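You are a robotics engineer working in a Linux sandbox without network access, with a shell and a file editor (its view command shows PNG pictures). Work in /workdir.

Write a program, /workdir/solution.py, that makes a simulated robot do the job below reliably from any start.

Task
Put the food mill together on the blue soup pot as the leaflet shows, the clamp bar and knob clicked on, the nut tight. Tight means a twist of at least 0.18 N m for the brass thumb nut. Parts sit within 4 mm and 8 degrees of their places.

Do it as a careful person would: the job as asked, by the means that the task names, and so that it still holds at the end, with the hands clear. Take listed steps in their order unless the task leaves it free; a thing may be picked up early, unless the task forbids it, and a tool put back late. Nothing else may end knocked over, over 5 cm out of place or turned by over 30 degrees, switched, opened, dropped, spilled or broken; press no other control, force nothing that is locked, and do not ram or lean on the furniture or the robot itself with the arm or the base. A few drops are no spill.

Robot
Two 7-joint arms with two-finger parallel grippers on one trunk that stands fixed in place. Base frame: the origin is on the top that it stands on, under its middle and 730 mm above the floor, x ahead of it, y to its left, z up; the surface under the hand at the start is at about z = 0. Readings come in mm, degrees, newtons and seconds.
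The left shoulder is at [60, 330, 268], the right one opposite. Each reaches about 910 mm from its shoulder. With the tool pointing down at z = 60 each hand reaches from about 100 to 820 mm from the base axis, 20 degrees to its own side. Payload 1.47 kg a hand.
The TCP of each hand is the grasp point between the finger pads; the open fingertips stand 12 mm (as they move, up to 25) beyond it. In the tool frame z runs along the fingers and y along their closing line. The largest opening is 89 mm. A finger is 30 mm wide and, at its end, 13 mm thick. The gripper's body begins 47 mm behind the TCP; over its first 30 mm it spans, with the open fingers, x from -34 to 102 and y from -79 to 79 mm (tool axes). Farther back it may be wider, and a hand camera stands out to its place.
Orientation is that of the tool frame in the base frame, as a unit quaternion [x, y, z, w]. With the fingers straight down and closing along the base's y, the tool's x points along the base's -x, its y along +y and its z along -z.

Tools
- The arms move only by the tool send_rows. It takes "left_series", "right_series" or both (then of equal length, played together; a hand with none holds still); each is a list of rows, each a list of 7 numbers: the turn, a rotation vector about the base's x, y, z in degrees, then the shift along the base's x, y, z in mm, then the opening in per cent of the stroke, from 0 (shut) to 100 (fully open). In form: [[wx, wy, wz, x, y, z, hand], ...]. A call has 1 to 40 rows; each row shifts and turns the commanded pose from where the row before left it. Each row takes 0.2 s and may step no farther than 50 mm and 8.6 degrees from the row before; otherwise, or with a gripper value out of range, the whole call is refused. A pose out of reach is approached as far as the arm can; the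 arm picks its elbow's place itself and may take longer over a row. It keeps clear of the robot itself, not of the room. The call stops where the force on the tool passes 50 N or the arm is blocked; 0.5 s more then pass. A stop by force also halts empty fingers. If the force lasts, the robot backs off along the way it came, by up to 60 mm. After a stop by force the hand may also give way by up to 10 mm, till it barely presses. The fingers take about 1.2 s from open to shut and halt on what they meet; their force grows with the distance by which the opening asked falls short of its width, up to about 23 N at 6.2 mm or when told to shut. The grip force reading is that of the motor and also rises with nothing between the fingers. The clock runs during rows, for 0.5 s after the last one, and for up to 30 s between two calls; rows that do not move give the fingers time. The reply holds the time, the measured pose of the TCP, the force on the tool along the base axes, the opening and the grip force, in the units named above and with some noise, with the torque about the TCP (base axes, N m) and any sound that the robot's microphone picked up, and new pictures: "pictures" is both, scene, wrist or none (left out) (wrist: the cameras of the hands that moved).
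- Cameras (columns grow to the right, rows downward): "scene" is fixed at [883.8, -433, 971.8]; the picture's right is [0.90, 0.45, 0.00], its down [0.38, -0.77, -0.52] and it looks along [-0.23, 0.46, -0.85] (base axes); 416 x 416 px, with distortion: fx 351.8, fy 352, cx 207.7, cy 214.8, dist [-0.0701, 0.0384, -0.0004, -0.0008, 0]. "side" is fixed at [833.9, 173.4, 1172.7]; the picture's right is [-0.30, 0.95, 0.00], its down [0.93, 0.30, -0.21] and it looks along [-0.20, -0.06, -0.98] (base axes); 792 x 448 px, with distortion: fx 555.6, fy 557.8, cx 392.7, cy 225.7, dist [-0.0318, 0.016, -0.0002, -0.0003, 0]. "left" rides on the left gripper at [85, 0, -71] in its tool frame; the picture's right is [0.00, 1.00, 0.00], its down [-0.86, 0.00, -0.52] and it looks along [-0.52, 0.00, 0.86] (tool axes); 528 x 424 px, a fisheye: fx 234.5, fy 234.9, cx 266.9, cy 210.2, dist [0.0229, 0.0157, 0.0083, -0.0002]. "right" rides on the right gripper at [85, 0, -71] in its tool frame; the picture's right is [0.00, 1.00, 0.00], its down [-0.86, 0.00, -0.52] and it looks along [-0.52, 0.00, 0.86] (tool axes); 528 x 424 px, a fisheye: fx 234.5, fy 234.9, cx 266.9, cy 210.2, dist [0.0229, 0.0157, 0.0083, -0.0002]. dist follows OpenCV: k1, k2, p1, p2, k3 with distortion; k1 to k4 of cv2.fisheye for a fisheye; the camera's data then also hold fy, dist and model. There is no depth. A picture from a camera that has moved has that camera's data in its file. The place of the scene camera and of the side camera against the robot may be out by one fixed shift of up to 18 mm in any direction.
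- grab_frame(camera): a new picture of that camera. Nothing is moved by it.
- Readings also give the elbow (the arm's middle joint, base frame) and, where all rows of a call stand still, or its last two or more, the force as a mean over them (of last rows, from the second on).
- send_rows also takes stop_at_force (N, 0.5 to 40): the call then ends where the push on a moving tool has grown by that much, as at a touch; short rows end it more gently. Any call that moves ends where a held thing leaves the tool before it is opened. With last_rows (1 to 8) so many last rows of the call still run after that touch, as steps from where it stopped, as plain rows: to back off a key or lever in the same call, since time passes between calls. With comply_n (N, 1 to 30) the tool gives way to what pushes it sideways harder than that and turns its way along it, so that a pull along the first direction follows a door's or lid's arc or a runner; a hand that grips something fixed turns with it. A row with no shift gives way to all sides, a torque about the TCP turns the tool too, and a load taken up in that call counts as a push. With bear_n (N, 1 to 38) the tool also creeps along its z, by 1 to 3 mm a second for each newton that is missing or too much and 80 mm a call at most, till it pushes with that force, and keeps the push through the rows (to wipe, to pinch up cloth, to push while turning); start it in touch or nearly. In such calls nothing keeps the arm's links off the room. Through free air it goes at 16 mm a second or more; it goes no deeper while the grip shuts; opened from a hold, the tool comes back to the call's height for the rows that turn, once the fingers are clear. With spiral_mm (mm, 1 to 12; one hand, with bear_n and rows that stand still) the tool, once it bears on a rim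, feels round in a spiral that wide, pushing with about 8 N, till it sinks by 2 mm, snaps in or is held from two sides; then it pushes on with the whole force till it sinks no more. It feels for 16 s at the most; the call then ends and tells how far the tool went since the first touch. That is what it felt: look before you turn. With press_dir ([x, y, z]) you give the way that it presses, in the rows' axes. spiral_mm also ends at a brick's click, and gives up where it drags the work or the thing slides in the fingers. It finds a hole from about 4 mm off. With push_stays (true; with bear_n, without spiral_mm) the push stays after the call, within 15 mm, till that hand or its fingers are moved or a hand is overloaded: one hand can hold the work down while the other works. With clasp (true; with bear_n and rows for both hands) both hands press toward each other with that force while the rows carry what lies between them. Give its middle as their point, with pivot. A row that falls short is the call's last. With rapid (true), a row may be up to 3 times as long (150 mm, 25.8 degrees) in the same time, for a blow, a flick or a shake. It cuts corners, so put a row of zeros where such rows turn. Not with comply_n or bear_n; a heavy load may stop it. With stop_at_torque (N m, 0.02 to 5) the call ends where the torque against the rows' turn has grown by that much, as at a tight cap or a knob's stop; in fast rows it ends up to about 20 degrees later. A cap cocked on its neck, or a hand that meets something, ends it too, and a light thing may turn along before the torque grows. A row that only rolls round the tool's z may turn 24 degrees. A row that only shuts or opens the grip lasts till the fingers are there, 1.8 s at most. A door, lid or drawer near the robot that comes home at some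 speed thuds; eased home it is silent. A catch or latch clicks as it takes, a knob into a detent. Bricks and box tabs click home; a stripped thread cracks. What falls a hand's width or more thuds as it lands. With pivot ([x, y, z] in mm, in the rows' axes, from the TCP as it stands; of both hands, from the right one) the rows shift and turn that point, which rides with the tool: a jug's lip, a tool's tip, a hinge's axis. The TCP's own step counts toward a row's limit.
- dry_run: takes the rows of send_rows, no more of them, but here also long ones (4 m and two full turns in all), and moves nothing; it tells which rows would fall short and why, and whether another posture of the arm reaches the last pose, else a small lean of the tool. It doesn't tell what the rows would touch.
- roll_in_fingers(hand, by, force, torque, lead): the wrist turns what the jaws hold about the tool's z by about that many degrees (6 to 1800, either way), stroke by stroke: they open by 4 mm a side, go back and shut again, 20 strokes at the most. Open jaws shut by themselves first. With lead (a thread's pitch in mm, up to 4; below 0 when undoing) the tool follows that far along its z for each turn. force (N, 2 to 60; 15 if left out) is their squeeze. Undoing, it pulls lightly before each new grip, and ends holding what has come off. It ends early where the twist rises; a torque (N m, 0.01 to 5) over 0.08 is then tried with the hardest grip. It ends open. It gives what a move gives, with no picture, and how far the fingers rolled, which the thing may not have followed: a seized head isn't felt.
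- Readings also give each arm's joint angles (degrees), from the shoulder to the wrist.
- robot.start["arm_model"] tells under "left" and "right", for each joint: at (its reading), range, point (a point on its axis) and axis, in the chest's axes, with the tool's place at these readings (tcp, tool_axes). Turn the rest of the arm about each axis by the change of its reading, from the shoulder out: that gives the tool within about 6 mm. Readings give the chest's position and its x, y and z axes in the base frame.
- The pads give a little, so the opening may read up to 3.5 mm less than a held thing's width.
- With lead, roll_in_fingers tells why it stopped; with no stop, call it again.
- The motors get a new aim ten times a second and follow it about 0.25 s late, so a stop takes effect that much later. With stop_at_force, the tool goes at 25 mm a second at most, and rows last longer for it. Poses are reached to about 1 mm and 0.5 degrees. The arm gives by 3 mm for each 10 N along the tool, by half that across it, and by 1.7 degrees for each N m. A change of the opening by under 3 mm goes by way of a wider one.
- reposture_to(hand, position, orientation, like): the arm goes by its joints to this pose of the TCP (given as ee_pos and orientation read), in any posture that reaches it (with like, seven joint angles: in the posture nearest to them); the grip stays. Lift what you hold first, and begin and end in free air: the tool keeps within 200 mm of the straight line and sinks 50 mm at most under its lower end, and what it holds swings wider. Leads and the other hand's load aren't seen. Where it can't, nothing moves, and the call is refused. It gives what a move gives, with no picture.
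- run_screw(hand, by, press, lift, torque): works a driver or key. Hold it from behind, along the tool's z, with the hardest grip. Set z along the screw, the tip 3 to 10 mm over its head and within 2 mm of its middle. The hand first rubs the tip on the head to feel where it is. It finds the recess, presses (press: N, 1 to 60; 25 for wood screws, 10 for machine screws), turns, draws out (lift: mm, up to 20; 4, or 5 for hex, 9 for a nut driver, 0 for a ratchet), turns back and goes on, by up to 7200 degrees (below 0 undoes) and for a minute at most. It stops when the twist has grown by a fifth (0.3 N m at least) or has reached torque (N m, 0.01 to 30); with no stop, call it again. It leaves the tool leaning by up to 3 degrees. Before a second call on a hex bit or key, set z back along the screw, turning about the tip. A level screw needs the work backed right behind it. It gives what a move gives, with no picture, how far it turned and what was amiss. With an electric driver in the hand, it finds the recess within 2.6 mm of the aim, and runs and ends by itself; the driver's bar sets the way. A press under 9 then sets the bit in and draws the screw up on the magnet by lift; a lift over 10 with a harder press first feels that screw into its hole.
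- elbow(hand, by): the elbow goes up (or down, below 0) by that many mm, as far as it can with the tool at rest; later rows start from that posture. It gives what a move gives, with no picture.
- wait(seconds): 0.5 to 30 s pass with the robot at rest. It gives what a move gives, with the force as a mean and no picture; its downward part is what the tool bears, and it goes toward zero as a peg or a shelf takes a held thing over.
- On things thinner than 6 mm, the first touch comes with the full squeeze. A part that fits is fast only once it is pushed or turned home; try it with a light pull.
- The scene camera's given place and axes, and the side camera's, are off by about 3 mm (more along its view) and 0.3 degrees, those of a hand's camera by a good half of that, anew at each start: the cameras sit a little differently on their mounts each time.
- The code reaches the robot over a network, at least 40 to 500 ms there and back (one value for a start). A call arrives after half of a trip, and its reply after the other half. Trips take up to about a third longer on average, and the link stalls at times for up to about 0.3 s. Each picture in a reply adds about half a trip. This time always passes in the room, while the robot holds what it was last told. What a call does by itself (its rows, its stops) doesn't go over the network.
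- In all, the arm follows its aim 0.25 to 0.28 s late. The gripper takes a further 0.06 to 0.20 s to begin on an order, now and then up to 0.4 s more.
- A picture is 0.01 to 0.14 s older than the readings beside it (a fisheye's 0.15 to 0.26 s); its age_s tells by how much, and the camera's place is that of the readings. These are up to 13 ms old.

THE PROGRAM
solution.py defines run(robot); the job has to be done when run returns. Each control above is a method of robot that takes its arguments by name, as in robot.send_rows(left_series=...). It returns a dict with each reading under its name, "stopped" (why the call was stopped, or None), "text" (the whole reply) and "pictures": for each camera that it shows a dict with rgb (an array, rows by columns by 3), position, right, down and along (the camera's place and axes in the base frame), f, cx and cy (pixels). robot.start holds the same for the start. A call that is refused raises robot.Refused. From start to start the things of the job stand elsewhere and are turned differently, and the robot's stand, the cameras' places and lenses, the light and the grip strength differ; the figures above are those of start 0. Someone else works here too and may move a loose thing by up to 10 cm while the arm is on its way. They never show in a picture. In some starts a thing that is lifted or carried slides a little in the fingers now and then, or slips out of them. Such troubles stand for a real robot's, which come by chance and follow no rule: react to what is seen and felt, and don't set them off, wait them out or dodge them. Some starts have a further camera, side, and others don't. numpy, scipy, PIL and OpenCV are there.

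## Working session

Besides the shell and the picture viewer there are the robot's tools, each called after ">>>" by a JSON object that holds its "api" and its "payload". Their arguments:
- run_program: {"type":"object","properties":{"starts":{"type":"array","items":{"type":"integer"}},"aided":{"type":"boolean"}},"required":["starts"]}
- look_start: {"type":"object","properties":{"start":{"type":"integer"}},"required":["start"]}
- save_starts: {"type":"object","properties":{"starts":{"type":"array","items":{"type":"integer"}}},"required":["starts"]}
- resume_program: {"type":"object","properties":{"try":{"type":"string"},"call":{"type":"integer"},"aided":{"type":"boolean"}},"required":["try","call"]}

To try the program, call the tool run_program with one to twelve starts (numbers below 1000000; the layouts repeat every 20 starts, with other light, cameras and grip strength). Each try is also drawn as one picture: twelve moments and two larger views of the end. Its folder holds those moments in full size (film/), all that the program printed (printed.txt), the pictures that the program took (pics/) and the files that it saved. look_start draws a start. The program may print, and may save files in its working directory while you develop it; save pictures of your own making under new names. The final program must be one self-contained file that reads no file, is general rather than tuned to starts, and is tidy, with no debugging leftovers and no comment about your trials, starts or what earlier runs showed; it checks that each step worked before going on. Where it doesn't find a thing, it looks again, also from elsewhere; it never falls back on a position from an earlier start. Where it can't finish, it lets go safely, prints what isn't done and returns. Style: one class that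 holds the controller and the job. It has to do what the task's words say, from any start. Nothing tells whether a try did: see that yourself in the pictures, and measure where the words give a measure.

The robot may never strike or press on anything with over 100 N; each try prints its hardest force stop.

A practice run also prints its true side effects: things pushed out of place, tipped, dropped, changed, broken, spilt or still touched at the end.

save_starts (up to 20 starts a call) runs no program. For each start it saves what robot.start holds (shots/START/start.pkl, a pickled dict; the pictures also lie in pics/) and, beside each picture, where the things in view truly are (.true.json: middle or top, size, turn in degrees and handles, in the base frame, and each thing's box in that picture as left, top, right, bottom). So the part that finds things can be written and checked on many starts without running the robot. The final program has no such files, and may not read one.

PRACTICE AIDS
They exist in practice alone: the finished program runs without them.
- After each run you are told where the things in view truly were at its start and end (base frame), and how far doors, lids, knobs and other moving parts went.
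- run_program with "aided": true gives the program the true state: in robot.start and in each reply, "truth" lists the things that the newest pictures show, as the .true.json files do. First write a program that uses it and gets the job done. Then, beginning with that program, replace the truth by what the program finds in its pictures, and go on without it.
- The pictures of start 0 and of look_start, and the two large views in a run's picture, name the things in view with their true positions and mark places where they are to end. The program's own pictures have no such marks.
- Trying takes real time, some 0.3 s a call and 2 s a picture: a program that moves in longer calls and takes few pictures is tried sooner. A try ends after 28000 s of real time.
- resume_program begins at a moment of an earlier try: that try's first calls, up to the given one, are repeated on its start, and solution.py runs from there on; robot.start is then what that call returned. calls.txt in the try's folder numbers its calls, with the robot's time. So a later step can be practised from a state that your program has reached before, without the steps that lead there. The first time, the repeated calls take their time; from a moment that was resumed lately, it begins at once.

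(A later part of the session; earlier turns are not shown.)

```bash
cd /workdir && cat src/e_job*
```

```text
# ------------------------------------------------------------------------------------------ job

FLAT, FREE, STANDING = (8, 8, 0.01, 0.01, 0.01, 3), (6, 6, 6, 12, 12, 12), (2, 2, 2, 0.01, 0.01, 3)
FAINT, GLIMPSED, SEEN = 0.18, 0.25, 0.35
SURVEY = (((570, 130), (470, -400)), ((470, 290), (570, -230)), ((570, 450), (470, -60)))
ROUND, CLICKING = ("disc", "spring", "nut", "knob"), ("bar", "knob")
BAR_SEAT = shift(z=60.2)
LEEWAY = {"bar": 5, "knob": 5, "spring": 33}
TWIST, THREAD = 0.27, 1.0
POT_PLAY, SHAFT_PLAY, CRANK_LEAD = 4.5, 1.5, 3


class FoodMillJob:
    """Drives the two arms and builds the mill. A step that can't be done raises RuntimeError."""

    def __init__(self, robot):
        self.robot, self.reading = robot, robot.start
        chest = np.array(robot.start["chest position"])
        self.shoulders = {hand: chest + robot.start["arm_model"][hand]["point"][0] for hand in HANDS}
        self.aims = {hand: self.tool(hand) for hand in HANDS}
        self.opening = dict.fromkeys(HANDS, 100.0)
        self.sounds = []
        self.mounts, self.chromas = {}, {}
        self.counter, self.fixtures = None, []
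        self.poses, self.false_sightings, self.failed_grasps = {}, [], []
        self.hopper_costs = []
        self.load, self.crank_holder = None, None
        self.built, self.nut_tight = [], False

    # ---- the arms

    def tool(self, hand):
        pose = shift(*self.reading[f"{hand}_ee_pos"])
        pose[:3, :3] = Rotation.from_quat(self.reading[f"{hand}_orientation"]).as_matrix()
        return pose

    def gap(self, hand):
        return self.reading[f"{hand}_finger_gap"]

    def joints(self, hand):
        return self.reading[f"{hand}_joint angles"]

    def note(self, reply):
        """Keep a reply's readings and sounds; tells whether the call ran to its end."""
        self.reading = reply
        self.sounds += re.findall(r"heard: (.*)", reply["text"])
        return not reply["stopped"]

    def follow(self, paths, step=20, **options):
        """Move hands through their lists of poses; tells whether they got to the end.

        The joints stop a little off their aim at random, so only half of a small miss is made good by the next move.
        """
        series = {hand: rows_through([self.aims[hand], *poses], step) for hand, poses in paths.items()}
        count = max(1, *map(len, series.values()))
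        series = {f"{hand}_series": [[*row, self.opening[hand]] for row in rows + [[0] * 6] * (count - len(rows))]
                  for hand, rows in series.items()}
        done = all(self.note(self.robot.send_rows(**{key: rows[i:i + 40] for key, rows in series.items()}, **options))
                   for i in range(0, count, 40))
        for hand, poses in paths.items():
            tool = self.tool(hand)
            if not done or apart(tool, [self.aims[hand], *poses][-1]) > 3.5:
                self.aims[hand] = tool
            elif poses:
                self.aims[hand] = midway(poses[-1], tool)
        return done

    def move(self, hand, pose, step=20, **options):
        return self.follow({hand: [pose]}, step, **options)

    def set_gap(self, hand, gap):
        self.opening[hand] = float(min(100, gap / 0.89))
        self.follow({hand: []})

    def raise_elbow(self, hand):
        """Bring an elbow that has swung to the side back up, away from the wall and the things."""
        top, before = posture(self.shoulders[hand], self.tool(hand)).elbow, math.inf
        while 55 < (astray := math.dist(top, self.reading[f"{hand}_elbow"])) < before - 15:
            before = astray
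            self.note(self.robot.elbow(hand=hand, by=100))

    def outline(self, hand):
        """Points of the gripper and its load in the tool's frame."""
        gap = 2 * round(max(self.gap(hand), self.opening[hand] * 0.89) / 2)
        points = [gripper(gap, gap).skin]
        if self.load and self.load.hand == hand:
            points.append(carry(inverse(self.load.grip), thinned(MODELS[self.load.name].skin, 600)))
        return np.vstack(points)

    def travel(self, hand, goal, raised=False):
        """Go to a pose over everything in the way; with raised, end as far above it as that takes."""
        points, step = self.outline(hand), 20 if self.load else 32
        heights = widened(self.heights(), 16) + 14
        if raised:
            goal = lifted(self.shoulders[hand], goal, points, heights)
        if apart(self.tool(hand), goal) > 130:
            heights = np.maximum(heights, terrain(self.things(*self.built), math.inf).max() + 14)
        self.raise_elbow(hand)
        for _ in range(2):
            poses = route(self.shoulders[hand], self.aims[hand], HANDS[hand] * self.joints(hand)[6], goal, points, heights, step)
            for leg in np.array_split(poses, math.ceil(len(poses) * step / 180)):
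                before = self.aims[hand]
                if not self.follow({hand: list(leg)}, 1.4 * step):
                    break
                self.raise_elbow(hand)
            else:
                return
            if self.load and not self.holds():
                return
            self.move(hand, before, 12)
            self.raise_elbow(hand)
            heights = widened(heights, 10) + 30
        raise RuntimeError(f"the {hand} arm's way is blocked")

    def park(self, hand):
        """Take a hand to its own side of the counter."""
        side = HANDS[hand]
        home = level((420, self.counter[1, 3] + 420 * side, 340), 90 * side) @ DOWN
        if apart(self.tool(hand), home) > 20:
            self.opening[hand] = 100.0
            self.travel(hand, home)

    def make_room(self, hand):
        self.park(next(other for other in HANDS if other != hand))

    # ---- the cameras

    def shots(self, hands):
        self.follow({hand: [] for hand in hands}, pictures="wrist")
        return [(hand, self.reading["pictures"][hand], self.tool(hand), self.gap(hand)) for hand in hands]

    def view_of(self, hand, picture, tool, gap):
        return add_colours(make_view(picture, tool, self.mounts[hand], gap), self.chromas[hand])

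    def look(self, hand):
        view = self.view_of(*self.shots([hand])[0])
        if self.crank_holder:
            view.covers.append((gripper(8, 8), self.tool(self.crank_holder)))
        return view

    def look_from(self, hand, *poses):
        """Views from these poses, each swung about the point before the fingers as far as the arm needs."""
        views, shoulder, heights = [], self.shoulders[hand], self.heights()
        for pose in poses:
            point = carry(pose, Z * 70)
            swung = {angle: shift(*point) @ turn(unit(np.cross(Z, shoulder - point)) * angle) @ shift(*-point) @ pose
                     for angle in (0, 8, 16, 26, 38, -10, -20, -32)}
            angle = min(swung, key=lambda angle: min(strain(shoulder, swung[angle], 0, heights), 50) + abs(angle) / 5)
            self.travel(hand, swung[angle], raised=True)
            views.append(self.look(hand))
        return views

    def calibrate(self, shots):
        for hand in HANDS:
            own = [shot[1:] for shot in shots if shot[0] == hand]
            self.mounts[hand] = find_mount([picture for picture, _, _ in own])
            self.chromas[hand] = counter_chroma([make_view(picture, tool, self.mounts[hand], gap)
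                                                 for picture, tool, gap in own])

    def survey(self, nearer=0):
        """Views of the whole counter from both hands, from places that are nearer to the robot by so much."""
        if self.counter is not None:
            for hand in HANDS:
                self.park(hand)
        shots = self.shots(HANDS)
        for places in SURVEY:
            for hand in HANDS:
                self.raise_elbow(hand)
            self.follow({hand: [level((x - nearer, y, 290 + nearer / 3), 90 * side) @ DOWN]
                         for (hand, side), (x, y) in zip(HANDS.items(), places)}, 48)
            shots += self.shots(HANDS)
        if not self.mounts:
            self.calibrate(shots)
        return [self.view_of(*shot) for shot in shots]

    def over_mill(self, height=235):
        """Views into the mill from three sides."""
        over = carry(self.poses["pot"], Z * height)
        hand = min(HANDS, key=lambda hand: np.linalg.norm(over - self.shoulders[hand]))
        self.make_room(hand)
        self.opening[hand] = 100.0
        return self.look_from(hand, *[level(over, heading(over - self.shoulders[hand]) + yaw) @ DOWN @ shift(-25)
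                                      for yaw in (75, 180, 285)])

    def beside(self, hand, tool, offset):
        """The tool pose moved along its closing line, to the side that suits the arm."""
        heights = self.heights()

        def cost(share):
            pose = tool @ shift(y=offset * share)
            return (min(strain(self.shoulders[hand], pose, 0, heights), 50) + apart(pose, self.tool(hand)) / 300
                    - min(headroom(heights, carry(pose, self.outline(hand))), 20) / 10 - 30 * abs(share))
        return tool @ shift(y=offset * min((1, -1, 0.5, -0.5, 0), key=cost))

    # ---- what is where

    def things(self, *without):
        held = self.load.name if self.load else None
        return [(MODELS[name], pose) for name, pose in self.poses.items() if name != held and name not in without]

    def heights(self, *without):
        return terrain(self.fixtures + self.things(*without), self.counter[1, 3] + 585)

    def on_counter(self, points, margin):
        x, y, _ = carry(inverse(self.counter), points).T
        return (x < -margin) & (abs(y) < 603 - margin)

    def map_counter(self, views):
        """Find the counter, the leaflet and the boards; tells whether all were there."""
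        def match(name, window, floor=0):
            model = MODELS[name]
            return refine(model, guesses(model, views, window, floor, self.fixtures[:1], 5), views, FLAT, self.fixtures[:1])

        self.fixtures = []
        counter, score = match("counter", ((420, 640), (-300, 300)))
        if score < GLIMPSED:
            return False
        front, middle = counter[:2, 3]
        for name, window, floor in (("leaflet", ((60, 380), (-400, 450)), 2.3), ("board", ((200, front), (middle, middle + 600)), 0),
                                    ("board", ((200, front), (middle - 600, middle)), 0)):
            pose, score = match(name, window, floor)
            if score < GLIMPSED:
                return False
            self.fixtures.append((MODELS[name], pose))
        ways = [board @ turn(Z * yaw) for _, board in self.fixtures[1:] for yaw in (0, 180)]
        self.fixtures.append((MODELS["fittings"], refine(MODELS["fittings"], ways, views, (1, 1, 0.1, 0.01, 0.01, 0.1))[0]))
        self.counter = counter
        return True

    def search(self, name, views, around=None, floor=4):
        """Look for a thing that lies at a floor's height, near a point or all over the counter; gives its pose and score."""
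        model, others = MODELS[name], self.fixtures[:1] + self.things(name)
        front, middle = self.counter[:2, 3]
        window = ((150, front + 20), (middle - 603, middle + 603)) if around is None else [(at - 135, at + 135) for at in around[:2]]
        false = [(model, pose) for other, pose in self.false_sightings if other == name][:-1]
        taken = terrain([(thing, shift(z=20) @ pose) for thing, pose in self.things(name, *self.built) + false], math.inf)

        def free(points):
            return self.on_counter(points, -5) & (taken[cells(points)] == 0)

        def plausible(pose):
            skin = carry(pose, model.skin)
            on_mill = self.built and np.linalg.norm(skin.mean(axis=0)[:2] - self.poses["pot"][:2, 3]) < 85
            return free(skin).mean() > 0.55 and -9 < skin[:, 2].min() < (190 if on_mill else 24)

        poses = guesses(model, views, window, floor, others, 10, free) + ([self.poses[name]] if name in self.poses else [])
        if floor > 50:
            poses.append(self.seat(name, self.yaws(name)[0]))
        pose, score = refine(model, poses, views, FREE, others, plausible)
        if score and name == "knob":
            other_way = refine(model, [pose @ END_FOR_END[name]], views, FREE, others, plausible)
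            pose, score = other_way if other_way[1] > score else (pose, score)
        if score and name == "spring":
            pose = self.settle_spring(pose if tilt_of(pose) < 90 else pose @ END_FOR_END[name], views, others)
        elif score and tilt_of(pose) < 14:
            upright, upright_score = refine(model, [levelled(pose, model.middle)], views, STANDING, others)
            pose = upright if upright_score > 0.93 * score else pose
        return pose, score

    def settle_spring(self, pose, views, others):
        """The coils mislead a free fit: fit a spring that is near enough to it as standing or lying flat on its floor."""
        model, tilt = MODELS["spring"], 90 * round(tilt_of(pose) / 90)
        middle = carry(pose, model.middle)
        flat = level(middle, heading(pose[:3, 2])) @ turn(Y * tilt) @ shift(*-model.middle)
        floor = terrain(self.fixtures, math.inf)[cells(middle[None])][0]
        sink = carry(flat, model.skin)[:, 2].min() - floor + (0.5 if tilt else 0)
        if abs(tilt_of(pose) - tilt) > 16 or sink > 6:
            return pose
        sight = views[-1].eye - middle
        flat = shift(*(-sink / sight[2] * sight)) @ flat
        return fit_edges(model, flat, views, (2, 2, 0.1, 0.01, 0.01, 3), (3, 2, 2), others)[0]

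    def take_stock(self, views):
        """Find all that isn't built yet on the counter; gives the scores."""
        scores = {}
        for name in ("pot", "hopper", "disc", "paddle", "bar", "knob", "nut", "crank", "spring"):
            if name not in self.built:
                pose, scores[name] = self.search(name, views)
                if scores[name] > GLIMPSED:
                    self.poses[name] = level((*pose[:2, 3], 0)) if name == "pot" else pose
        return scores

    def find(self, name):
        """Look over the counter and into the mill, again and from elsewhere, until a thing is found."""
        for nearer in (0, 120, -90):
            if name in self.poses:
                return
            views = self.survey(nearer)
            if self.built:
                self.track(views)
            best = max(self.take_stock(views)[name], GLIMPSED)
            if self.built and best < 0.55:
                views += self.over_mill()
                self.track(views)
                for floor in (4, 76, 92, 144):
                    pose, score = self.search(name, views, self.poses["pot"][:3, 3], floor)
                    if score > best:
                        self.poses[name], best = pose, score
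        if name not in self.poses:
            raise RuntimeError(f"the {name} is nowhere to be seen")

    def track(self, views):
        """Bring the poses of the mill as built so far up to date; tells whether it was found.

        The hopper hides the pot, which is taken to stay put while the hopper only slides within its play.
< truncated lines 308-459 >
...rame @ turn(Y * pitch) @ inverse(frame) @ expected for slide, pitch in slips]
        fits = [fit_edges(model, start, [view], spread, (6, 4, 2, 2), frame=frame) for start in starts]
        pose, score = max(fits, key=lambda fit: fit[1] + trust * (fit is fits[0]))
        if score < FAINT or not self.holds():
            return False
        load.grip = inverse(pose) @ view.tool
        return True

    def pick_up(self, plan):
        hand, grasp = plan.hand, plan.pose @ plan.grip
        self.opening[hand] = plan.gap / 0.89
        if askew(self.tool(hand), grasp) > 12 or apart(self.tool(hand), grasp) > 80:
            self.travel(hand, grasp @ shift(z=-55), raised=True)
        self.set_gap(hand, plan.gap)
        for height, step in ((42, 5), (6, 5), (0, 2)):
            free = self.move(hand, grasp @ shift(z=-height), step, stop_at_force=4)
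            if not free:
                break
        if apart(self.tool(hand), grasp) < 4:
            if not free:
                self.move(hand, shift(z=1.5) @ self.tool(hand))
            self.set_gap(hand, 0)
            self.load = plan
            plan.grip = inverse(plan.pose) @ self.tool(hand)
            if self.holds():
                self.move(hand, shift(z=25) @ self.aims[hand], 10)
                if self.measure_grip(self.look(hand)):
                    return True
                if self.holds():
                    self.move(hand, grasp, 3, stop_at_force=3)
        self.failed_grasps.append(grasp)
        self.let_go(hand, plan.gap)
        return False

    def let_go(self, hand, gap):
        """Open the fingers and draw them back."""
        self.set_gap(hand, gap)
        self.load = None
        self.move(hand, self.aims[hand] @ shift(z=-50), 12)
        self.opening[hand] = 100.0

    def set_down(self, goal):
        """Lay the load down at a pose."""
        load = self.load
        if self.holds():
            self.travel(load.hand, goal @ load.grip, raised=True)
        if self.holds():
            self.measure_grip(self.look(load.hand))
            self.move(load.hand, shift(z=20) @ goal @ load.grip, 5, stop_at_force=3)
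            self.move(load.hand, shift(z=-12) @ goal @ load.grip, 2.5, stop_at_force=3)
        self.release()

    def release(self):
        """Let go of the load and keep where it is, unless it has left the fingers before."""
        load = self.load
        if self.holds():
            self.poses[load.name] = self.held_pose()
        else:
            print(f"The {load.name} slipped out of the fingers.")
            del self.poses[load.name]
        self.let_go(load.hand, load.width + 12)

    # ---- putting a part on the mill

    def aim(self):
        """Carry the load over its place and look at both; gives the stations on the way down, or None."""
        load, spec = self.load, PARTS[self.load.name]
        drop = (inverse(self.seat(load.name, 0)) @ load.goal)[2, 3] if load.name == "spring" else 0
        for _ in range(3):
            seat, views = self.seat(load.name, yaw_of(load.goal)), []
            hover = seat @ shift(z=spec.gates[0]) @ load.grip
            for pose in (self.beside(load.hand, hover, min(70, MODELS[load.name].radius + 15)), hover):
                self.travel(load.hand, pose)
                if not self.holds():
                    return None
                views.append(self.look(load.hand))
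            if not self.measure_grip(views[-1]):
                return None
            for view in views:
                view.covers.append((MODELS[load.name], view.tool @ inverse(load.grip)))
            if self.track(views) and apart(seat, self.seat(load.name, 0)) < 12:
                break
        else:
            return None
        if spec.base != "pot":
            self.measure(spec.base, views)
        seat = self.nearest_seat(load.name, load.goal)
        stations = [seat @ shift(z=height) for height in spec.gates]
        if load.name == "bar":
            seat = level((self.poses["hopper"] @ BAR_SEAT)[:3, 3], yaw_of(seat))
            stations.append(seat @ shift(z=spec.gates[-1]))
        return stations + [seat @ shift(z=drop)]

    def lower(self, stations):
        """Lower the load through the stations till it touches; where it catches, try again a little to the side."""
        load, offset = self.load, shift()
        for above, below in itertools.pairwise(stations):
            last, misses = below is stations[-1], []
            while True:
                self.move(load.hand, offset @ above @ load.grip, 8)
                self.move(load.hand, offset @ below @ shift(z=-4 * last) @ load.grip, 5 if above is stations[0] else 2.5,
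                          stop_at_force=3)
                if not self.holds():
                    return False
                left = (self.held_pose() - below)[:3, 3]
                if left[2] < (LEEWAY.get(load.name, 2.7) if last else 2.7):
                    break
                misses.append(left[:2])
                if len(misses) == 10 or len(misses) % 4 == 2 and not self.measure_grip(self.look(load.hand)):
                    return False
                offset = shift(*likeliest_offset(misses, self.tool(load.hand)[:3, 1]))
        return True

    def clicked(self, heard):
        """Whether there was a click since so many sounds had been heard."""
        return any(re.search("snap|click", sound) for sound in self.sounds[heard:])

    def fit_on(self):
        """Put the load on the mill; tells whether it went home."""
        hand, clicks, heard = self.load.hand, self.load.name in CLICKING, len(self.sounds)
        for _ in range(3):
            stations = self.aim()
            if not stations:
                return False
            down = self.lower(stations)
            for force in (8, 15, 25) if down and clicks else ():
                if not self.clicked(heard):
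                    self.move(hand, shift(z=-10) @ self.tool(hand), 1.5, stop_at_force=force)
            if self.clicked(heard) if clicks else down:
                return True
            if not self.holds():
                return False
            self.move(hand, placed(self.tool(hand), (stations[0] @ self.load.grip)[:3, 3]), 6)
        return False

    def sits_right(self, name, views):
        """Measure a part that was put on the mill, and tell whether it is in its place."""
        if name != "hopper":
            self.track(views)
        fits = [fit_edges(MODELS[name], start, views, (2, 2, 2, 3, 3, 3), (6, 4, 2, 2), self.things(name))
                for start in (self.nearest_seat(name, self.poses[name]), self.poses[name])]
        self.poses[name], score = max(fits, key=lambda fit: fit[1])
        return score > GLIMPSED and self.in_place(name)

    def attempt(self, name):
        """Pick a part up and put it on the mill, or down for a better grasp; tells whether it is now in its place."""
        if name not in CLICKING and self.in_place(name) and self.sits_right(name, self.over_mill()):
            return True
        plan = self.approach(name)
        if not plan or not self.pick_up(plan):
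            return False
        if not plan.final or not self.fit_on():
            self.set_down(plan.pose if plan.final else plan.goal)
            return False
        self.release()
        tool = self.tool(plan.hand)
        views = self.look_from(plan.hand, tool, self.beside(plan.hand, tool, 60))
        return name in self.poses and (self.sits_right(name, views) or name in CLICKING)

    def put_on(self, name):
        setbacks = 0
        for _ in range(12):
            self.find(name)
            try:
                if self.attempt(name):
                    return
            except RuntimeError:
                setbacks += 1
                if setbacks == 3:
                    raise
                if self.load:
                    self.set_down(self.load.pose)
                self.poses.pop(name, None)
        raise RuntimeError(f"the {name} won't go in its place")

    # ---- the nut

    def hold_crank(self):
        """Take the crank's pin in one hand's fingers; gives the plan for both hands."""
        wide = widened(terrain(self.fixtures, math.inf), 30)
        for _ in range(3):
            plan = plan_tightening(self.poses["crank"], self.shoulders, self.heights(), wide)
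            if plan.cost == math.inf:
                break
            hand = plan.holder
            self.make_room(hand)
            self.opening[hand] = 36 / 0.89
            self.travel(hand, plan.hold @ shift(z=-60))
            if self.move(hand, plan.hold @ shift(z=-8), 5, stop_at_force=3) and self.move(hand, plan.hold, 3, stop_at_force=3):
                self.set_gap(hand, 0)
                if 4 < self.gap(hand) < 19:
                    self.crank_holder = hand
                    return plan
            self.let_go(hand, 36)
            views = self.over_mill()
            self.track(views)
            self.measure("crank", views)
        raise RuntimeError("the crank can't be held")

    def reach_nut(self, hand, grasp):
        """Lower the open fingers round the nut; tells whether they got there."""
        self.travel(hand, shift(z=45) @ grasp)
        self.set_gap(hand, 42)
        if self.move(hand, shift(z=6) @ grasp, 5, stop_at_force=3):
            self.move(hand, grasp, 2, stop_at_force=3)
        return apart(self.tool(hand), grasp) < 3

    def turn_nut(self, hand, grasp, by):
        """Roll the nut in the fingers; gives how far they rolled until the twist rose, or None if it didn't."""
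        twist = None
        if self.reach_nut(hand, grasp):
            self.note(self.robot.roll_in_fingers(hand=hand, by=by, force=15, torque=TWIST, lead=math.copysign(THREAD, by)))
            self.aims[hand] = self.tool(hand)
            twist = self.reading["fingers rolled"] if "twist" in self.reading["text"] else None
        self.let_go(hand, 42)
        return twist

    def tighten(self):
        """Turn the nut tight with one hand while the other keeps the crank and its shaft from turning along."""
        plan, twists = self.hold_crank(), [None, None]
        hand = plan.turner
        for _ in range(12):
            over = placed(plan.twist, carry(self.poses["nut"], Z * 73))
            self.opening[hand] = 100.0
            views = self.look_from(hand, over @ turn(Z * 80), over)
            if not self.track(views) or not self.measure("nut", views):
                continue
            slack = (self.poses["nut"] - self.poses["hopper"])[2, 3] - 108
            if None not in twists[-2:] and twists[-1] < 60 and slack < 2.5:
                self.nut_tight = True
                self.measure("crank", views)
                self.free_crank()
                return
            cocked = None not in twists[-2:] and slack >= 2.5
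            twist = self.turn_nut(hand, placed(plan.twist, carry(self.poses["nut"], Z * 28)), -180 if cocked else 720)
            twists.append(None if cocked else twist)
        raise RuntimeError("the nut won't come tight")

    def free_crank(self):
        hand, self.crank_holder = self.crank_holder, None
        self.let_go(hand, 36)

    # ---- the whole job

    def inspect(self):
        """Measure the finished mill; gives its way to the pot's middle, and the crank's turn to where the leaflet has it."""
        for height in (255, 285, 315):
            views = self.over_mill(height)
            if self.track(views) and all(self.measure(name, views) for name in ("bar", "crank", "nut", "knob")):
                astray = wrap(yaw_of(self.poses["hopper"]) - 90 + CRANK_LEAD - yaw_of(self.poses["crank"]))
                return (self.poses["pot"] - self.poses["hopper"])[:3, 3] * (1, 1, 0), astray
        raise RuntimeError("the finished mill can't be made out")

    def true_up(self):
        """Take the mill by its tight nut, slide it to the middle of the pot and set the crank square."""
        off, astray = self.inspect()
        for _ in range(4):
            if np.linalg.norm(off) < 1.7 and abs(astray) < 3:
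                break
            over, heights = carry(self.poses["nut"], Z * 28), self.heights()
            hand, grasp = min(((hand, level(over, yaw_of(self.poses["crank"]) + half) @ DOWN) for hand in HANDS for half in (0, 180)),
                              key=lambda way: strain(self.shoulders[way[0]], way[1], 45, heights))
            self.make_room(hand)
            if self.reach_nut(hand, grasp):
                self.set_gap(hand, 0)
                goal = level((*self.poses["pot"][:2, 3], over[2]), yaw_of(grasp @ DOWN) + astray) @ DOWN
                self.move(hand, shift(*unit(off) * SHAFT_PLAY) @ goal, 2, stop_at_force=12)
                self.move(hand, goal, 2, stop_at_force=12)
                axis = shift(*over)
                for name in ("paddle", "crank", "nut", "knob"):
                    self.poses[name] = axis @ turn(Z * astray) @ inverse(axis) @ self.poses[name]
            self.let_go(hand, 42)
            off, astray = self.inspect()
        bar = inverse(self.poses["hopper"]) @ self.poses["bar"]
        if np.linalg.norm(off) > 3.5 or abs(astray) > 5 or apart(bar, BAR_SEAT) > 3.5 or not self.in_place("knob"):
            raise RuntimeError("the mill doesn't sit true on the pot")

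    def build(self):
        for nearer in (0, 120, -90):
            views = self.survey(nearer)
            if self.map_counter(views):
                break
        else:
            raise RuntimeError("the counter can't be made out")
        self.take_stock(views)
        self.find("pot")
        self.built.append("pot")
        for name in PARTS:
            self.put_on(name)
            self.built.append(name)
            self.failed_grasps.clear()
            print(f"The {name} is on.")
            if name == "nut":
                self.tighten()
                print("The nut is tight.")
        self.true_up()

    def finish(self):
        """Put down what is held and take both hands away."""
        regardless = contextlib.suppress(RuntimeError, self.robot.Refused)
        with regardless:
            if self.load:
                self.set_down(self.load.pose)
        with regardless:
            if self.load:
                self.release()
            if self.crank_holder:
                self.free_crank()
        for hand in HANDS:
            with regardless:
                self.park(hand)

    def run(self):
        try:
            self.build()
            print("The food mill is put together.")
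        except (RuntimeError, self.robot.Refused) as error:
            undone = [f"putting the {name} on" for name in PARTS if name not in self.built]
            undone += ["tightening the nut"] * (not self.nut_tight) + ["setting the mill true"]
            print(f"Stopped: {error}. Not done: {', '.join(undone)}.")
        if self.counter is not None:
            self.finish()


def run(robot):
    FoodMillJob(robot).run()
```

```bash
cd /workdir && sed -n 303,462p src/e_job*
```

```text
    def track(self, views):
        """Bring the poses of the mill as built so far up to date; tells whether it was found.

        The hopper hides the pot, which is taken to stay put while the hopper only slides within its play.
        """
        large = [name for name in self.built if name in ("hopper", "bar")] or ["pot"]
        motion, score = fit_together([(MODELS[name], self.poses[name]) for name in large], views,
                                     (4, 4, 0.3, 0.05, 0.05, 3), (10, 5, 3, 2))
        if score < GLIMPSED:
            model, known = MODELS[large[0]], self.poses[large[0]]
            window = [(at - 135, at + 135) for at in carry(known, model.middle)[:2]]
            pose, score = refine(model, guesses(model, views, window, known[2, 3], (), 5), views, FLAT)
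            if score < GLIMPSED:
                return False
            motion = pose @ inverse(known)
        pot = self.poses["pot"]
        for name in self.built:
            self.poses[name] = motion @ self.poses[name]
        if "hopper" in self.built and apart(pot, self.poses["pot"]) < 9:
            slid = (self.poses["hopper"] - pot)[:3, 3] * (1, 1, 0)
            self.poses["pot"] = shift(*unit(slid) * max(np.linalg.norm(slid) - POT_PLAY, 0)) @ pot
        return True

    def measure(self, name, views):
        """Measure closely how a part that is built in stands."""
        model, known = MODELS[name], self.poses[name]
        lean = {"paddle": 0.8, "crank": 0.3 if self.nut_tight else 3, "nut": 2}.get(name, 0.3)
        spread = (1.5, 1.5, 3 if name == "nut" else 0.7, lean, lean, 3)
        starts = [levelled(known, model.middle) @ turn(Z * yaw) for yaw in ((0, 6, -6) if name in ("paddle", "crank") else (0,))]
        pose, score = max((fit_edges(model, start, views, spread, (5, 3, 2, 2), self.things(name)) for start in starts),
                          key=lambda fit: fit[1])
        if score > GLIMPSED:
            self.poses[name] = pose
        return score > GLIMPSED

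    def seat(self, name, yaw):
        """Where a part belongs on the mill, turned to a yaw."""
        pose = self.poses[PARTS[name].base] @ PARTS[name].seat
        return pose @ turn(Z * (yaw - yaw_of(pose)))

    def yaws(self, name):
        """The yaws that the leaflet allows a part."""
        if name == "bar":
            return [yaw_of(self.poses["hopper"]) + half for half in (0, 180)]
        if name == "paddle":
            return [yaw_of(self.poses["hopper"]) - 90]
        return [yaw_of(self.poses["paddle"])] if name == "crank" else AROUND

    def nearest_seat(self, name, pose):
        return self.seat(name, min(self.yaws(name), key=lambda yaw: abs(wrap(yaw - yaw_of(pose)))))

    def in_place(self, name):
        error = inverse(self.nearest_seat(name, self.poses[name])) @ self.poses[name]
        return (apart(error, shift()) < 3.5 and tilt_of(error) < 7
                and (name in ROUND or name == "hopper" or abs(yaw_of(error)) < 7))

    def goals(self, name):
        """The poses in which a part may be let go on the mill, each with a cost."""
        seats = [self.seat(name, yaw) for yaw in self.yaws(name)]
        if name == "spring":
            return [(drop / 8, seat @ shift(z=drop)) for drop in (12, 26, 40) for seat in seats]
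        if name != "hopper":
            return [(0, seat) for seat in seats]
        if not self.hopper_costs:
            heights = terrain(self.fixtures, self.counter[1, 3] + 585)
            wide = widened(heights, 30)
            self.hopper_costs = [2 * plan_tightening(seat @ shift(z=93.7) @ turn(Z * -90), self.shoulders, heights, wide).cost
                                 if headroom(wide, carry(seat, MODELS[name].skin)) > 10 else math.inf for seat in seats]
        return list(zip(self.hopper_costs, seats))

    def resting_places(self, name):
        """Flat places in easy reach and away from tall things, where a part may be put down for a new grasp."""
        heights, model = self.heights(name), MODELS[name]
        square = np.ones((2 * int((np.linalg.norm(model.skin[:, :2], axis=1).max() + 25) / CELL) + 1,) * 2, np.uint8)
        high, low = cv2.dilate(heights, square), cv2.erode(heights, square)
        grid = np.stack(np.meshgrid(np.arange(360, 680, 20.0), np.arange(-400, 500, 20.0), 0), axis=-1).reshape(-1, 3)
        grid[:, 2] = high[cells(grid)]
        free = [at for at in grid[(grid[:, 2] < 10) & (grid[:, 2] - low[cells(grid)] < 1)] if self.on_counter(at, 70)]
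        room = CELL * cv2.distanceTransform((heights < 50).astype(np.uint8), cv2.DIST_L2, 3)

        def cost(at):
            reach = min(np.linalg.norm((at - shoulder)[:2]) for shoulder in self.shoulders.values())
            return abs(reach - 470) - 2 * min(room[cells(at[None])][0], 200)

        places = []
        for at in sorted(free, key=cost):
            if len(places) < 4 and all(np.linalg.norm(at - other) > 120 for other in places):
                places.append(at)
        return [[level(at, yaw) for yaw in AROUND[::3]] for at in places]

    # ---- picking a part up

    def best_move(self, name, pose, goals, rise, hands=HANDS, rough=False):
        arms = {hand: (self.shoulders[hand], self.tool(hand)) for hand in hands}
        heights = self.heights(name) - 500 * rough
        poses = [pose, pose @ END_FOR_END[name]] if name == "spring" else [pose]
        return min((plan_move(name, unrolled(pose) if name in ROUND else pose, goals, rise, arms, heights, self.failed_grasps)
                    for pose in poses), key=lambda plan: plan.cost)

    def plan(self, name, hands=HANDS, rough=False):
        """A grasp that takes a part to its place on the mill, or else to where it can be grasped better, or None.

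        With rough, only the arms' reach counts.
        """
        pose, goals, rise = self.poses[name], self.goals(name), PARTS[name].gates[0]
        plan = self.best_move(name, pose, goals, rise, hands, rough)
        final = plan.cost < math.inf
        if not final and hands is HANDS:
            places = self.resting_places(name)
            upright = [(rank, at) for rank, place in enumerate(places) for at in place]
            plan = self.best_move(name, pose, upright, 40, hands, rough)
            lying = shift(z=0.5) @ marks(MODELS[name], unrolled(pose) if name in ROUND else pose)[0]
            for place in places:
                if plan.cost == math.inf and self.best_move(name, pose, [(0, at @ lying) for at in place], 40, hands, rough).cost < math.inf:
                    turns = [(self.best_move(name, at @ lying, goals, rise).cost, at @ lying) for at in place]
                    plan = self.best_move(name, pose, turns, 40, hands, rough)
        plan.final = final
        return plan if plan.cost < math.inf else None

    def approach(self, name):
        """Look at a part closely from two places over it; gives the grasp for it as it truly lies, or None."""
        plan = self.plan(name) or self.plan(name, rough=True)
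        for _ in range(3):
            if not plan:
                raise RuntimeError(f"there is no way to grasp the {name}")
            hand, grasp, model = plan.hand, plan.pose @ plan.grip, MODELS[name]
            self.make_room(hand)
            self.opening[hand] = 100.0
            views = self.look_from(hand, self.beside(hand, grasp @ shift(z=-90), 70), grasp @ shift(z=-55))
            expected = carry(self.poses[name], model.middle)
            pose, score = self.search(name, views, expected, max(4, carry(self.poses[name], model.skin)[:, 2].min() - 8))
            moved = np.linalg.norm(carry(pose, model.middle) - expected) if score else math.inf
            if score < (GLIMPSED if moved < 10 else SEEN):
                self.false_sightings.append((name, self.poses.pop(name)))
                return None
            self.poses[name] = pose
            plan = self.plan(name, [hand]) or self.plan(name)
            if plan and plan.hand == hand and moved < 25:
                return plan
        return None

    def holds(self):
        return abs(self.gap(self.load.hand) - self.load.width) < 4

    def held_pose(self):
        return self.tool(self.load.hand) @ inverse(self.load.grip)

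    def measure_grip(self, view):
        """Find how the load lies in the fingers; tells whether it is there and fit to be placed."""
        load, model = self.load, MODELS[self.load.name]
        expected = view.tool @ inverse(load.grip)
        frame = level(carry(view.tool, (0, 0, 12)), heading(view.tool[:3, 1]) - 90)
        slips, spread, trust = ((0, 0), (5, 0), (0, 8), (0, -8)), (0.8, 0.4, 2.5, 1.5, 3, 3), 0.04
        if load.name == "spring":
            slips, spread, trust = slips[:2], (0.1, 0.4, 0.8, 0.5, 0.3, 3), 0.15
        starts = [shift(z=-slide) @ frame @ turn(Y * pitch) @ inverse(frame) @ expected for slide, pitch in slips]
        fits = [fit_edges(model, start, [view], spread, (6, 4, 2, 2), frame=frame) for start in starts]
        pose, score = max(fits, key=lambda fit: fit[1] + trust * (fit is fits[0]))
        if score < FAINT or not self.holds():
```

```bash
cd /workdir && cat src/d_planning* debug.py
```

```text
# ------------------------------------------------------------------------------------- planning

HANDS = {"left": 1, "right": -1}
DOWN = turn(Y * 180)
CELL, CORNER, CELLS = 2.0, np.array([-100.0, -900.0]), (520, 940)
PITCHES = (0, 10, -10, 20, -20, 32, -32, 45, -45, 56, -56, 66, -66, 90, -90)
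SKIRT = np.vstack([Z * -60, ring(48, -36, 38)[0]])
HOUSING = np.array(list(itertools.product((56,), range(-106, 0, 17), range(0, 110, 12))), float)


def hold(width, span, frames, cost=0):
    """Where a part may be gripped: it is width thick over a span of the z axis of each of the frames."""
    return SimpleNamespace(width=width, span=span, frames=frames, cost=cost)


def part(base, seat, gates, *holds):
    """A part sits at seat on its base; on the way down it is lined up at the gates, which are heights above the seat."""
    return SimpleNamespace(base=base, seat=shift(*seat), gates=gates, holds=holds)


RIM = [turn(Z * bearing) @ shift(82, 0, 65) @ turn(Y * 18) @ turn(Z * side)
       for bearing in range(50, 311, 20) for side in (90, -90)]
PARTS = {
    "hopper": part("pot", (0, 0, 70.3), (45, 23), hold(6, (-28, 4), RIM)),
    "disc": part("hopper", (0, 0, 2.5), (90, 8), hold(11.6, (4, 24), turned(AROUND))),
    "paddle": part("disc", (0, 0, 3.2), (85, 17), hold(12.4, (54, 88), turned(AROUND))),
    "spring": part("paddle", (0, 0, 31), (100, 86, 61, 42), hold(19.6, (1, 29), turned(AROUND))),
    "bar": part("paddle", (0, 0, 54.5), (78, 53, 28, 14), hold(26.6, (10, 30), turned((0, 180)))),
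    "crank": part("paddle", (0, 0, 88), (45, 29, 16), hold(22, (0, 13.8), turned((0, 180))),
                  hold(7.6, (4, 28), [shift(62) @ frame for frame in turned(AROUND)], 7)),
    "nut": part("paddle", (0, 0, 109), (26, 8), hold(26.6, (0, 15.6), turned(AROUND))),
    "knob": part("crank", (62, 0, 5.3), (46, 29), hold(25.6, (6, 34), turned(AROUND))),
}


def cells(points):
    return tuple(np.clip((points[:, :2] - CORNER) / CELL, 0, np.subtract(CELLS, 1)).astype(int).T)


def terrain(things, wall):
    """A map of the greatest height of the things at each place, with a wall beyond a given y."""
    heights = np.zeros(CELLS, np.float32)
    for model, pose in things:
        points = carry(pose, model.skin).astype(np.float32)
        np.maximum.at(heights, cells(points), points[:, 2])
    heights[:, CORNER[1] + CELL * np.arange(CELLS[1]) > wall] = 900
    return cv2.dilate(heights, np.ones((3, 3), np.uint8))


def widened(heights, margin):
    size = 2 * round(margin / CELL) + 1
    return cv2.dilate(heights, cv2.getStructuringElement(cv2.MORPH_ELLIPSE, (size, size)))


def headroom(heights, points):
    return float((points[:, 2] - heights[cells(points)]).min())


@functools.cache
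def gripper(narrow, wide):
    """The room that the gripper takes while its opening goes from narrow to wide, with a margin round its body."""
    fingers = [np.array([np.minimum(a[0], b[0]), np.maximum(a[1], b[1])])
               for a, b in zip(finger_boxes(narrow), finger_boxes(wide))]
    body = [box((-35, 36), (-55, 55), (-80, -45)), box((-41, 41), (-57, 57), (-200, -80)), box((-11, 11), (-89, 89), (-92, -42)),
            box((-62, -35), (-22, 22), (-126, -74)), box((36, 114), (-22, 22), (-130, -58))]
    model = solid(boxes=fingers + body, step=50)
    model.skin = np.vstack([surface(solid(boxes=fingers[:4], step=50), 4), surface(model, 10)])
    return model


def posture(shoulder, tool):
    """The arm with its elbow up: its stretch, the twist, bend and roll of its wrist, and points under its links."""
    along = tool[:3, 2]
    flange = tool[:3, 3] - 246.8 * along
    fore = unit((flange - shoulder) * (1, 1, 0))
    for _ in range(5):
        out = unit(fore - (fore @ along) * along)
        wrist = flange - 76 * out
        stretch = float(np.linalg.norm(wrist - shoulder))
        side = unit(np.array([shoulder[1] - wrist[1], wrist[0] - shoulder[0], 0.0]))
        cos = np.clip((297.7 ** 2 + stretch ** 2 - 351.2 ** 2) / (2 * 297.7 * stretch), -1, 1)
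        elbow = shoulder + 297.7 * carry(turn(side * -math.degrees(math.acos(cos))), unit(wrist - shoulder))
        fore = carry(turn(side * 12.75), unit(wrist - elbow))
    hinge = np.cross(out, along)
    axes = np.vstack([between(elbow, wrist, 40), between(wrist - 75 * hinge, wrist + 75 * hinge, 50),
                      between(flange - 45 * along, flange + 115 * along, 40)])
    return SimpleNamespace(stretch=stretch, elbow=elbow, twist=angle_between(hinge, side), bend=angle_between(fore, along),
                           roll=heading((out @ tool[:3, 0], hinge @ tool[:3, 0])),
                           links=(axes[:, None] + SKIRT).reshape(-1, 3))


def crowding(shoulder, elbow, heights, sway=0):
    """The cost of the upper arm's housing, which stands out towards the other arm, reaching into the heights."""
    upper = turn(Z * (heading(elbow - shoulder) + sway)) @ turn(Y * (angle_between(elbow - shoulder, Z) - 10.2))
    return max(-headroom(heights, shoulder + carry(upper, HOUSING * (1, np.sign(shoulder[1]), 1))), 0) / 3


def strain(shoulder, tool, rise, heights):
    """The cost of a tool pose to an arm; infinite where it can't. With a rise, it must also lift it and draw it back."""
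    lean, costs = angle_between(tool[:3, 2], -Z), []
    for pose in [tool, shift(z=rise) @ tool, tool @ shift(z=-55)][:1 if not rise else 2 if lean < 8 else 3]:
        arm = posture(shoulder, pose)
        if not (230 < arm.stretch < 640 and 12 < arm.bend < 150 and arm.twist < 115 and abs(arm.roll) < 160
                and headroom(heights, arm.links) > 5):
            return math.inf
        costs.append(max(arm.stretch - 590, 0) / 20 + max(abs(arm.roll) - 110, 0) / 30 + max(30 - arm.bend, 0) / 10
                     + crowding(shoulder, arm.elbow, heights))
    return lean / 25 + sum(costs) / len(costs)


@functools.cache
def pad_offsets(width, low, high, pitch):
    """The ways to lay the pads over a part's span at this pitch, as (cost, tool's pose in the frame), best first."""
    tip = fingertip(width)
    axis = between(Z * low, Z * high, 0.25)
    options = []
    for slide, depth in itertools.product((0, 5, -5, 10, -10), np.arange((high - low) / 2 + 1.5, -8, -1.5)):
        pose = shift(z=(low + high) / 2) @ turn(Y * pitch) @ DOWN @ shift(slide, 0, depth - tip)
        x, _, z = carry(inverse(pose), axis).T
        contact = 0.25 * np.sum((abs(x) < 14) & (z < tip - 0.5) & (z > tip - 40))
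        if contact >= 7:
            options.append((100 / contact + abs(slide) * 0.15 + abs(pitch) / 12 + depth / 50, pose))
    return sorted(options, key=lambda option: option[0])


def plan_move(name, pose, goals, rise, arms, heights, failed):
    """The cheapest grasp that takes a part from its pose to one of the goals, given as (cost, pose).

    arms maps each hand to its shoulder and its tool's present pose; grasps like the failed ones cost more.
    The cost is infinite where there is none.
    """
    skin = thinned(MODELS[name].skin, 400)
    sites = [(spec, frame) for spec in PARTS[name].holds for frame in spec.frames]
    best, known = SimpleNamespace(cost=math.inf), {}

    def effort(hand, tool, lift):
        key = hand, lift, (np.rint(tool[:3] * (30, 30, 30, 0.2)) + 0.0).tobytes()
        if key not in known:
            known[key] = strain(arms[hand][0], tool, lift, heights)
        return known[key]

    def clear(tool, width, play):
        return headroom(heights, carry(tool, gripper(width + 4, width + play).skin)) > 1.2

    for pitch, (spec, frame), hand in itertools.product(PITCHES, sites, arms):
        offsets = pad_offsets(spec.width, *spec.span, pitch)
        usual = frame @ offsets[0][1]
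        tool = pose @ usual
        if spec.cost + offsets[0][0] >= best.cost or tool[2, 2] > -0.35 or abs(tool[2, 1]) > 0.6:
            continue
        start = spec.cost + effort(hand, tool, 60) + 2 * abs(tool[2, 1]) + apart(tool, arms[hand][1]) / 600
        start += askew(tool, arms[hand][1]) / 180 + sum(20 for other in failed if apart(tool, other) < 30 and askew(tool, other) < 40)
        if start + offsets[0][0] >= best.cost:
            continue
        ends = [(cost + effort(hand, goal @ usual, rise) + abs(wrap(yaw_of(goal) - yaw_of(pose))) / 360, goal)
                for cost, goal in goals]
        ends = sorted((end for end in ends if end[0] < math.inf), key=lambda end: end[0])
        for (grip_cost, offset), (play, play_cost) in itertools.product(offsets, ((16, 0), (9, 1.5))) if ends else ():
            grip, cost = frame @ offset, start + grip_cost + play_cost
            if cost + ends[0][0] >= best.cost or not clear(pose @ grip, spec.width, play):
                continue
            if distance(gripper(spec.width + play, spec.width + play), carry(inverse(grip), skin)).min() < 0.3:
                continue
            for end_cost, goal in ends:
                if cost + end_cost < best.cost and clear(goal @ grip, spec.width, 12):
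                    best = SimpleNamespace(cost=cost + end_cost, name=name, pose=pose, hand=hand, grip=grip, goal=goal,
                                           width=spec.width, gap=spec.width + play)
    return best


def plan_tightening(crank, shoulders, heights, wide):
    """The best way for one hand to turn the nut while the other, lying nearly level, holds the crank's pin."""
    best = SimpleNamespace(cost=math.inf)
    for turner, holder in itertools.permutations(HANDS):
        over = carry(crank, (0, 0, 45))
        twist = level(over, heading(over - shoulders[turner]) + 180) @ DOWN
        elbow = posture(shoulders[turner], twist).elbow
        rolling = strain(shoulders[turner], twist, 20, heights) + max(crowding(shoulders[turner], elbow, heights, sway)
                                                                      for sway in (-35, -18, 18, 35))
        for bearing, lean in itertools.product((0, 15, -15, 30, -30), (75, 82)):
            hold = (level(carry(crank, (62, 0, 26)), yaw_of(crank) + bearing) @ turn(Y * lean) @ turn(Z * 180) @ DOWN
                    @ shift(z=-14))
            cost = rolling + abs(bearing) / 15 + (lean - 75) / 10
            for pose in (hold, hold @ shift(z=-60)):
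                room = headroom(wide, posture(shoulders[holder], pose).links)
                cost += strain(shoulders[holder], pose, 0, heights) + max(60 - room, 0) / 15
            if cost < best.cost and headroom(heights, carry(hold, gripper(36, 36).skin)) > 3:
                best = SimpleNamespace(cost=cost, turner=turner, twist=twist, holder=holder, hold=hold)
    return best


def attitude(tool):
    """A tool's lean from straight down, as a rotation vector, and its yaw."""
    return rotation_of(swing(-Z, tool[:3, 2])), yaw_of(tool @ DOWN)


def lifted(shoulder, tool, points, heights):
    """The tool pose, lifted until these points of the tool and the arm's links are over the heights."""
    return shift(z=max(-headroom(heights, np.vstack([carry(tool, points), posture(shoulder, tool).links])), 0)) @ tool


def route(shoulder, start, roll, goal, points, heights, step):
    """Poses from start, where the wrist stands at roll, to goal, lifted to keep the points and links over the heights."""
    (lean, yaw), (goal_lean, goal_yaw) = attitude(start), attitude(goal)
    expected = posture(shoulder, goal).roll - roll + heading(goal[:3, 3] - shoulder) - heading(start[:3, 3] - shoulder)
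    spin = expected + wrap(goal_yaw - yaw - expected)
    count = math.ceil(max(apart(start, goal) / step, math.hypot(spin, np.linalg.norm(goal_lean - lean)) * 4 / step, 1))
    poses = [placed(turn(lean + (goal_lean - lean) * share) @ turn(Z * (yaw + spin * share)) @ DOWN,
                    start[:3, 3] + (goal - start)[:3, 3] * share) for share in np.linspace(0, 1, count + 1)]
    needed = np.array([lifted(shoulder, pose, points, heights)[2, 3] for pose in poses])
    index = np.arange(count + 1)
    for i, pose in enumerate(poses):
        pose[2, 3] = min(max(pose[2, 3], (needed - 0.8 * step * np.maximum(abs(index - i) - 1, 0)).max()), 420)
        pose[:2, 3] += unit((shoulder - pose[:3, 3])[:2]) * max(posture(shoulder, pose).stretch - 636, 0)
    return poses + [goal]


def rows_through(poses, step):
    """The turns and shifts, none longer than step, that lead from the first of the poses through the others."""
    rows = []
    for last, pose in itertools.pairwise(poses):
        change = np.r_[rotation_of(pose @ inverse(last)), (pose - last)[:3, 3]]
        count = math.ceil(max(askew(pose, last) / min(8.4, step / 3), apart(pose, last) / step, 1))
        rows += [(change / count).tolist()] * count
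    return rows


def likeliest_offset(misses, closing):
    """Where a hole most likely lies from where it was seen, given the level offsets at which it was missed.

    The fingers centre their load, so the doubt is least along their closing line.
    """
    grid = np.stack(np.meshgrid(*[np.arange(-4, 4.1, 0.25)] * 2), axis=-1)
    chance = np.exp(-0.5 * ((grid ** 2).sum(axis=2) + (grid @ closing[:2]) ** 2) / 1.5 ** 2)
    for miss in misses:
        chance *= 1 - 0.9 * np.exp(-(((grid - miss) ** 2).sum(axis=2) / 0.9 ** 2) ** 2)
    return grid.reshape(-1, 2)[cv2.GaussianBlur(chance, (0, 0), 2.5).argmax()]


import pickle, time, traceback, builtins
np.set_printoptions(precision=1, suppress=True, linewidth=200)
LOG = SimpleNamespace(calls=0, looks=[], truth={}, job=None, f=open('trace.txt', 'w'), wall=999, j1=999, elbows=0, notes=[], leaf=None)
def desc(T): return f"{T[:3,3]} y{yaw_of(T):.1f} t{tilt_of(T):.1f}"
def say(*a): builtins.print(f"{LOG.job.reading['time_s']:.0f}s #{LOG.calls}", *a, file=LOG.f, flush=True)
def print(*a):
    say('>>', *a)
    if 'is on' not in a[0]: builtins.print(*a)
def versus(name, pose):
    t = LOG.truth.get(name)
    if not t or pose is None: return ''
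    return f"[err {carry(pose, MODELS[name].middle) - t['centre']} y{t['yaw']:.0f} t{t['tilt']}]"
def wrapm(name, after):
    f = getattr(FoodMillJob, name)
    def g(self, *a, **k):
        LOG.job = self
        r = f(self, *a, **k); after(self, r, *a, **k); return r
    setattr(FoodMillJob, name, g)
def _note(s, r, reply):
    LOG.calls += 1
    for t in reply.get('truth') or []:
        key = {'arm': 'crank'}.get(t['name'].split()[-1], t['name'].split()[-1]); old = LOG.truth.get(key); LOG.truth[key] = t
        if old and key not in ('board', 'shaker') and not (s.load and s.load.name == key) and key not in s.built[1:] and np.abs(np.subtract(old['centre'], t['centre'])).max() > 4 and key != getattr(LOG, 'last', 0):
            say('   MOVED', key, old['centre'], t['centre'], t['tilt'])
    if s.load: LOG.last = s.load.name
    if s.counter is not None: LOG.wall = min(LOG.wall, s.counter[1, 3] + 603 - reply['left_elbow'][1])
    LOG.j1 = min(LOG.j1, reply['left_joint angles'][0])
    for l in reply['text'].split('\n'):
        if not l.startswith(("time_s", "left_", "right_", "chest")) and not l.endswith("as far as the arm can: row 1") and not l.startswith(("fingers rolled", "strokes", "stopped: the twist")) and 'allow a turn' not in l and 'so far' not in l and 'as much as was asked' not in l: say('   !', l[:230])
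wrapm('note', _note)
def _shots(s, r, hands):
    for hand, p, tool, gap in r:
        LOG.looks.append(dict(call=LOG.calls, hand=hand, png=cv2.imencode('.png', p['rgb'])[1], pic={k: v for k, v in p.items() if k != 'rgb'}, tool=tool, gap=gap,
                              poses=dict(s.poses), built=list(s.built), load=s.load and dict(vars(s.load)), truth=dict(LOG.truth), ruled=list(s.false_sightings),
                              tools={h: s.tool(h) for h in HANDS}))
wrapm('shots', _shots)
wrapm('search', lambda s, r, name, views, around=None, floor=4: say('search', name, f'{r[1]:.2f}', floor > 50 and floor or '', r[0] is not None and desc(r[0]), versus(name, r[0])) if around is not None or s.built else None)
wrapm('approach', lambda s, p, name: say('APPROACH', name, p and f"{p.hand} final={p.final} cost {p.cost:.1f} w{p.width} gap {p.gap} grip {p.grip[:3,3]} pitch {angle_between(p.grip[:3,2],-Z):.0f} goalyaw {yaw_of(p.goal):.0f} j {np.round(s.reading[p.hand+'_joint angles']).astype(int)}"))
wrapm('pick_up', lambda s, r, p: say('pick_up', r, 'gap', s.gap(p.hand)))
_mg = FoodMillJob.measure_grip
def mg(s, view):
    g = s.load.grip; r = _mg(s, view); d = inverse(s.load.grip) @ g
    say('  grip', r, 'moved(tool)', (inverse(s.load.grip) - inverse(g))[:3, 3], rotation_of(d), LOG.scores, 'gap', s.gap(s.load.hand), versus(s.load.name, s.held_pose())); return r
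FoodMillJob.measure_grip = mg
_fe, _ft = fit_edges, fit_together
def fit_together(things, *a, **k):
    r = _ft(things, *a, **k); LOG.score = r[1]; LOG.scores = getattr(LOG, 'scores', [])[-3:] + [round(r[1], 2)]; return r
_tr = FoodMillJob.track
def tr(s, views):
    p = s.poses['pot']; r = _tr(s, views)
    say('  track', r, LOG.scores[-1:], (s.poses['pot'] - p)[:3, 3], versus('pot', s.poses['pot'])); return r
FoodMillJob.track = tr
wrapm('measure', lambda s, r, name, views: say('  measure', name, r, LOG.scores[-3:] if name in ('paddle', 'crank') else LOG.scores[-1:], desc(s.poses[name]), versus(name, s.poses[name])))
_mv = FoodMillJob.move
def mv(s, hand, pose, step=20, **k):
    r = _mv(s, hand, pose, step, **k)
    if 'stop_at_force' in k and (not r or apart(s.tool(hand), pose) > 2.5):
        say('    guarded', r, 'left', (s.tool(hand) - pose)[:3, 3], 'F', s.reading[hand + '_wrist_force'], s.load and 'part ' + desc(s.held_pose()))
    return r
FoodMillJob.move = mv
wrapm('lower', lambda s, r, stations: say('lower', r, desc(s.held_pose()), 'aim', desc(stations[-1])))
wrapm('sits_right', lambda s, r, name, views: say('SITS', name, r, LOG.scores[-2:], desc(s.poses[name]), 'off', (inverse(s.seat(name, 0)) @ s.poses[name])[:3, 3], versus(name, s.poses[name])))
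wrapm('survey', lambda s, r, *a: say('survey', a))
wrapm('set_down', lambda s, r, *a: say('set down'))
wrapm('hold_crank', lambda s, p: say('HOLD', p.holder, f'{p.cost:.1f}', 'gap', s.gap(p.holder), np.round(s.joints(p.holder))))
wrapm('turn_nut', lambda s, r, hand, grasp, by: say('turn_nut', by, r, 'holder F', s.reading[s.crank_holder + '_wrist_force']))
_run = run
def run(robot):
    try:
        _run(robot)
    except Exception:
        builtins.print(traceback.format_exc()[-500:]); say(traceback.format_exc())
    j = LOG.job
    say('END', j.built, f'cpu {time.process_time():.0f} elbow-wall {LOG.wall:.0f} j1 {LOG.j1}')
    pickle.dump(dict(looks=LOG.looks, mounts=j.mounts, chromas=j.chromas, counter=j.counter, fixtures=[p for _, p in j.fixtures], poses=j.poses), open('log.pkl', 'wb'))
def _insp(s, r):
    t = LOG.truth
    say('INSPECT', r[0], f'{r[1]:.1f}', *(['true', np.subtract(t['pot']['centre'], t['disc']['centre'])[:2] if 'disc' in t else '', 'nut', np.subtract(t['pot']['centre'], t['nut']['centre'])[:2], [t[k]['yaw'] for k in ('hopper', 'paddle', 'crank')]] if t else []))
wrapm('inspect', _insp)
```

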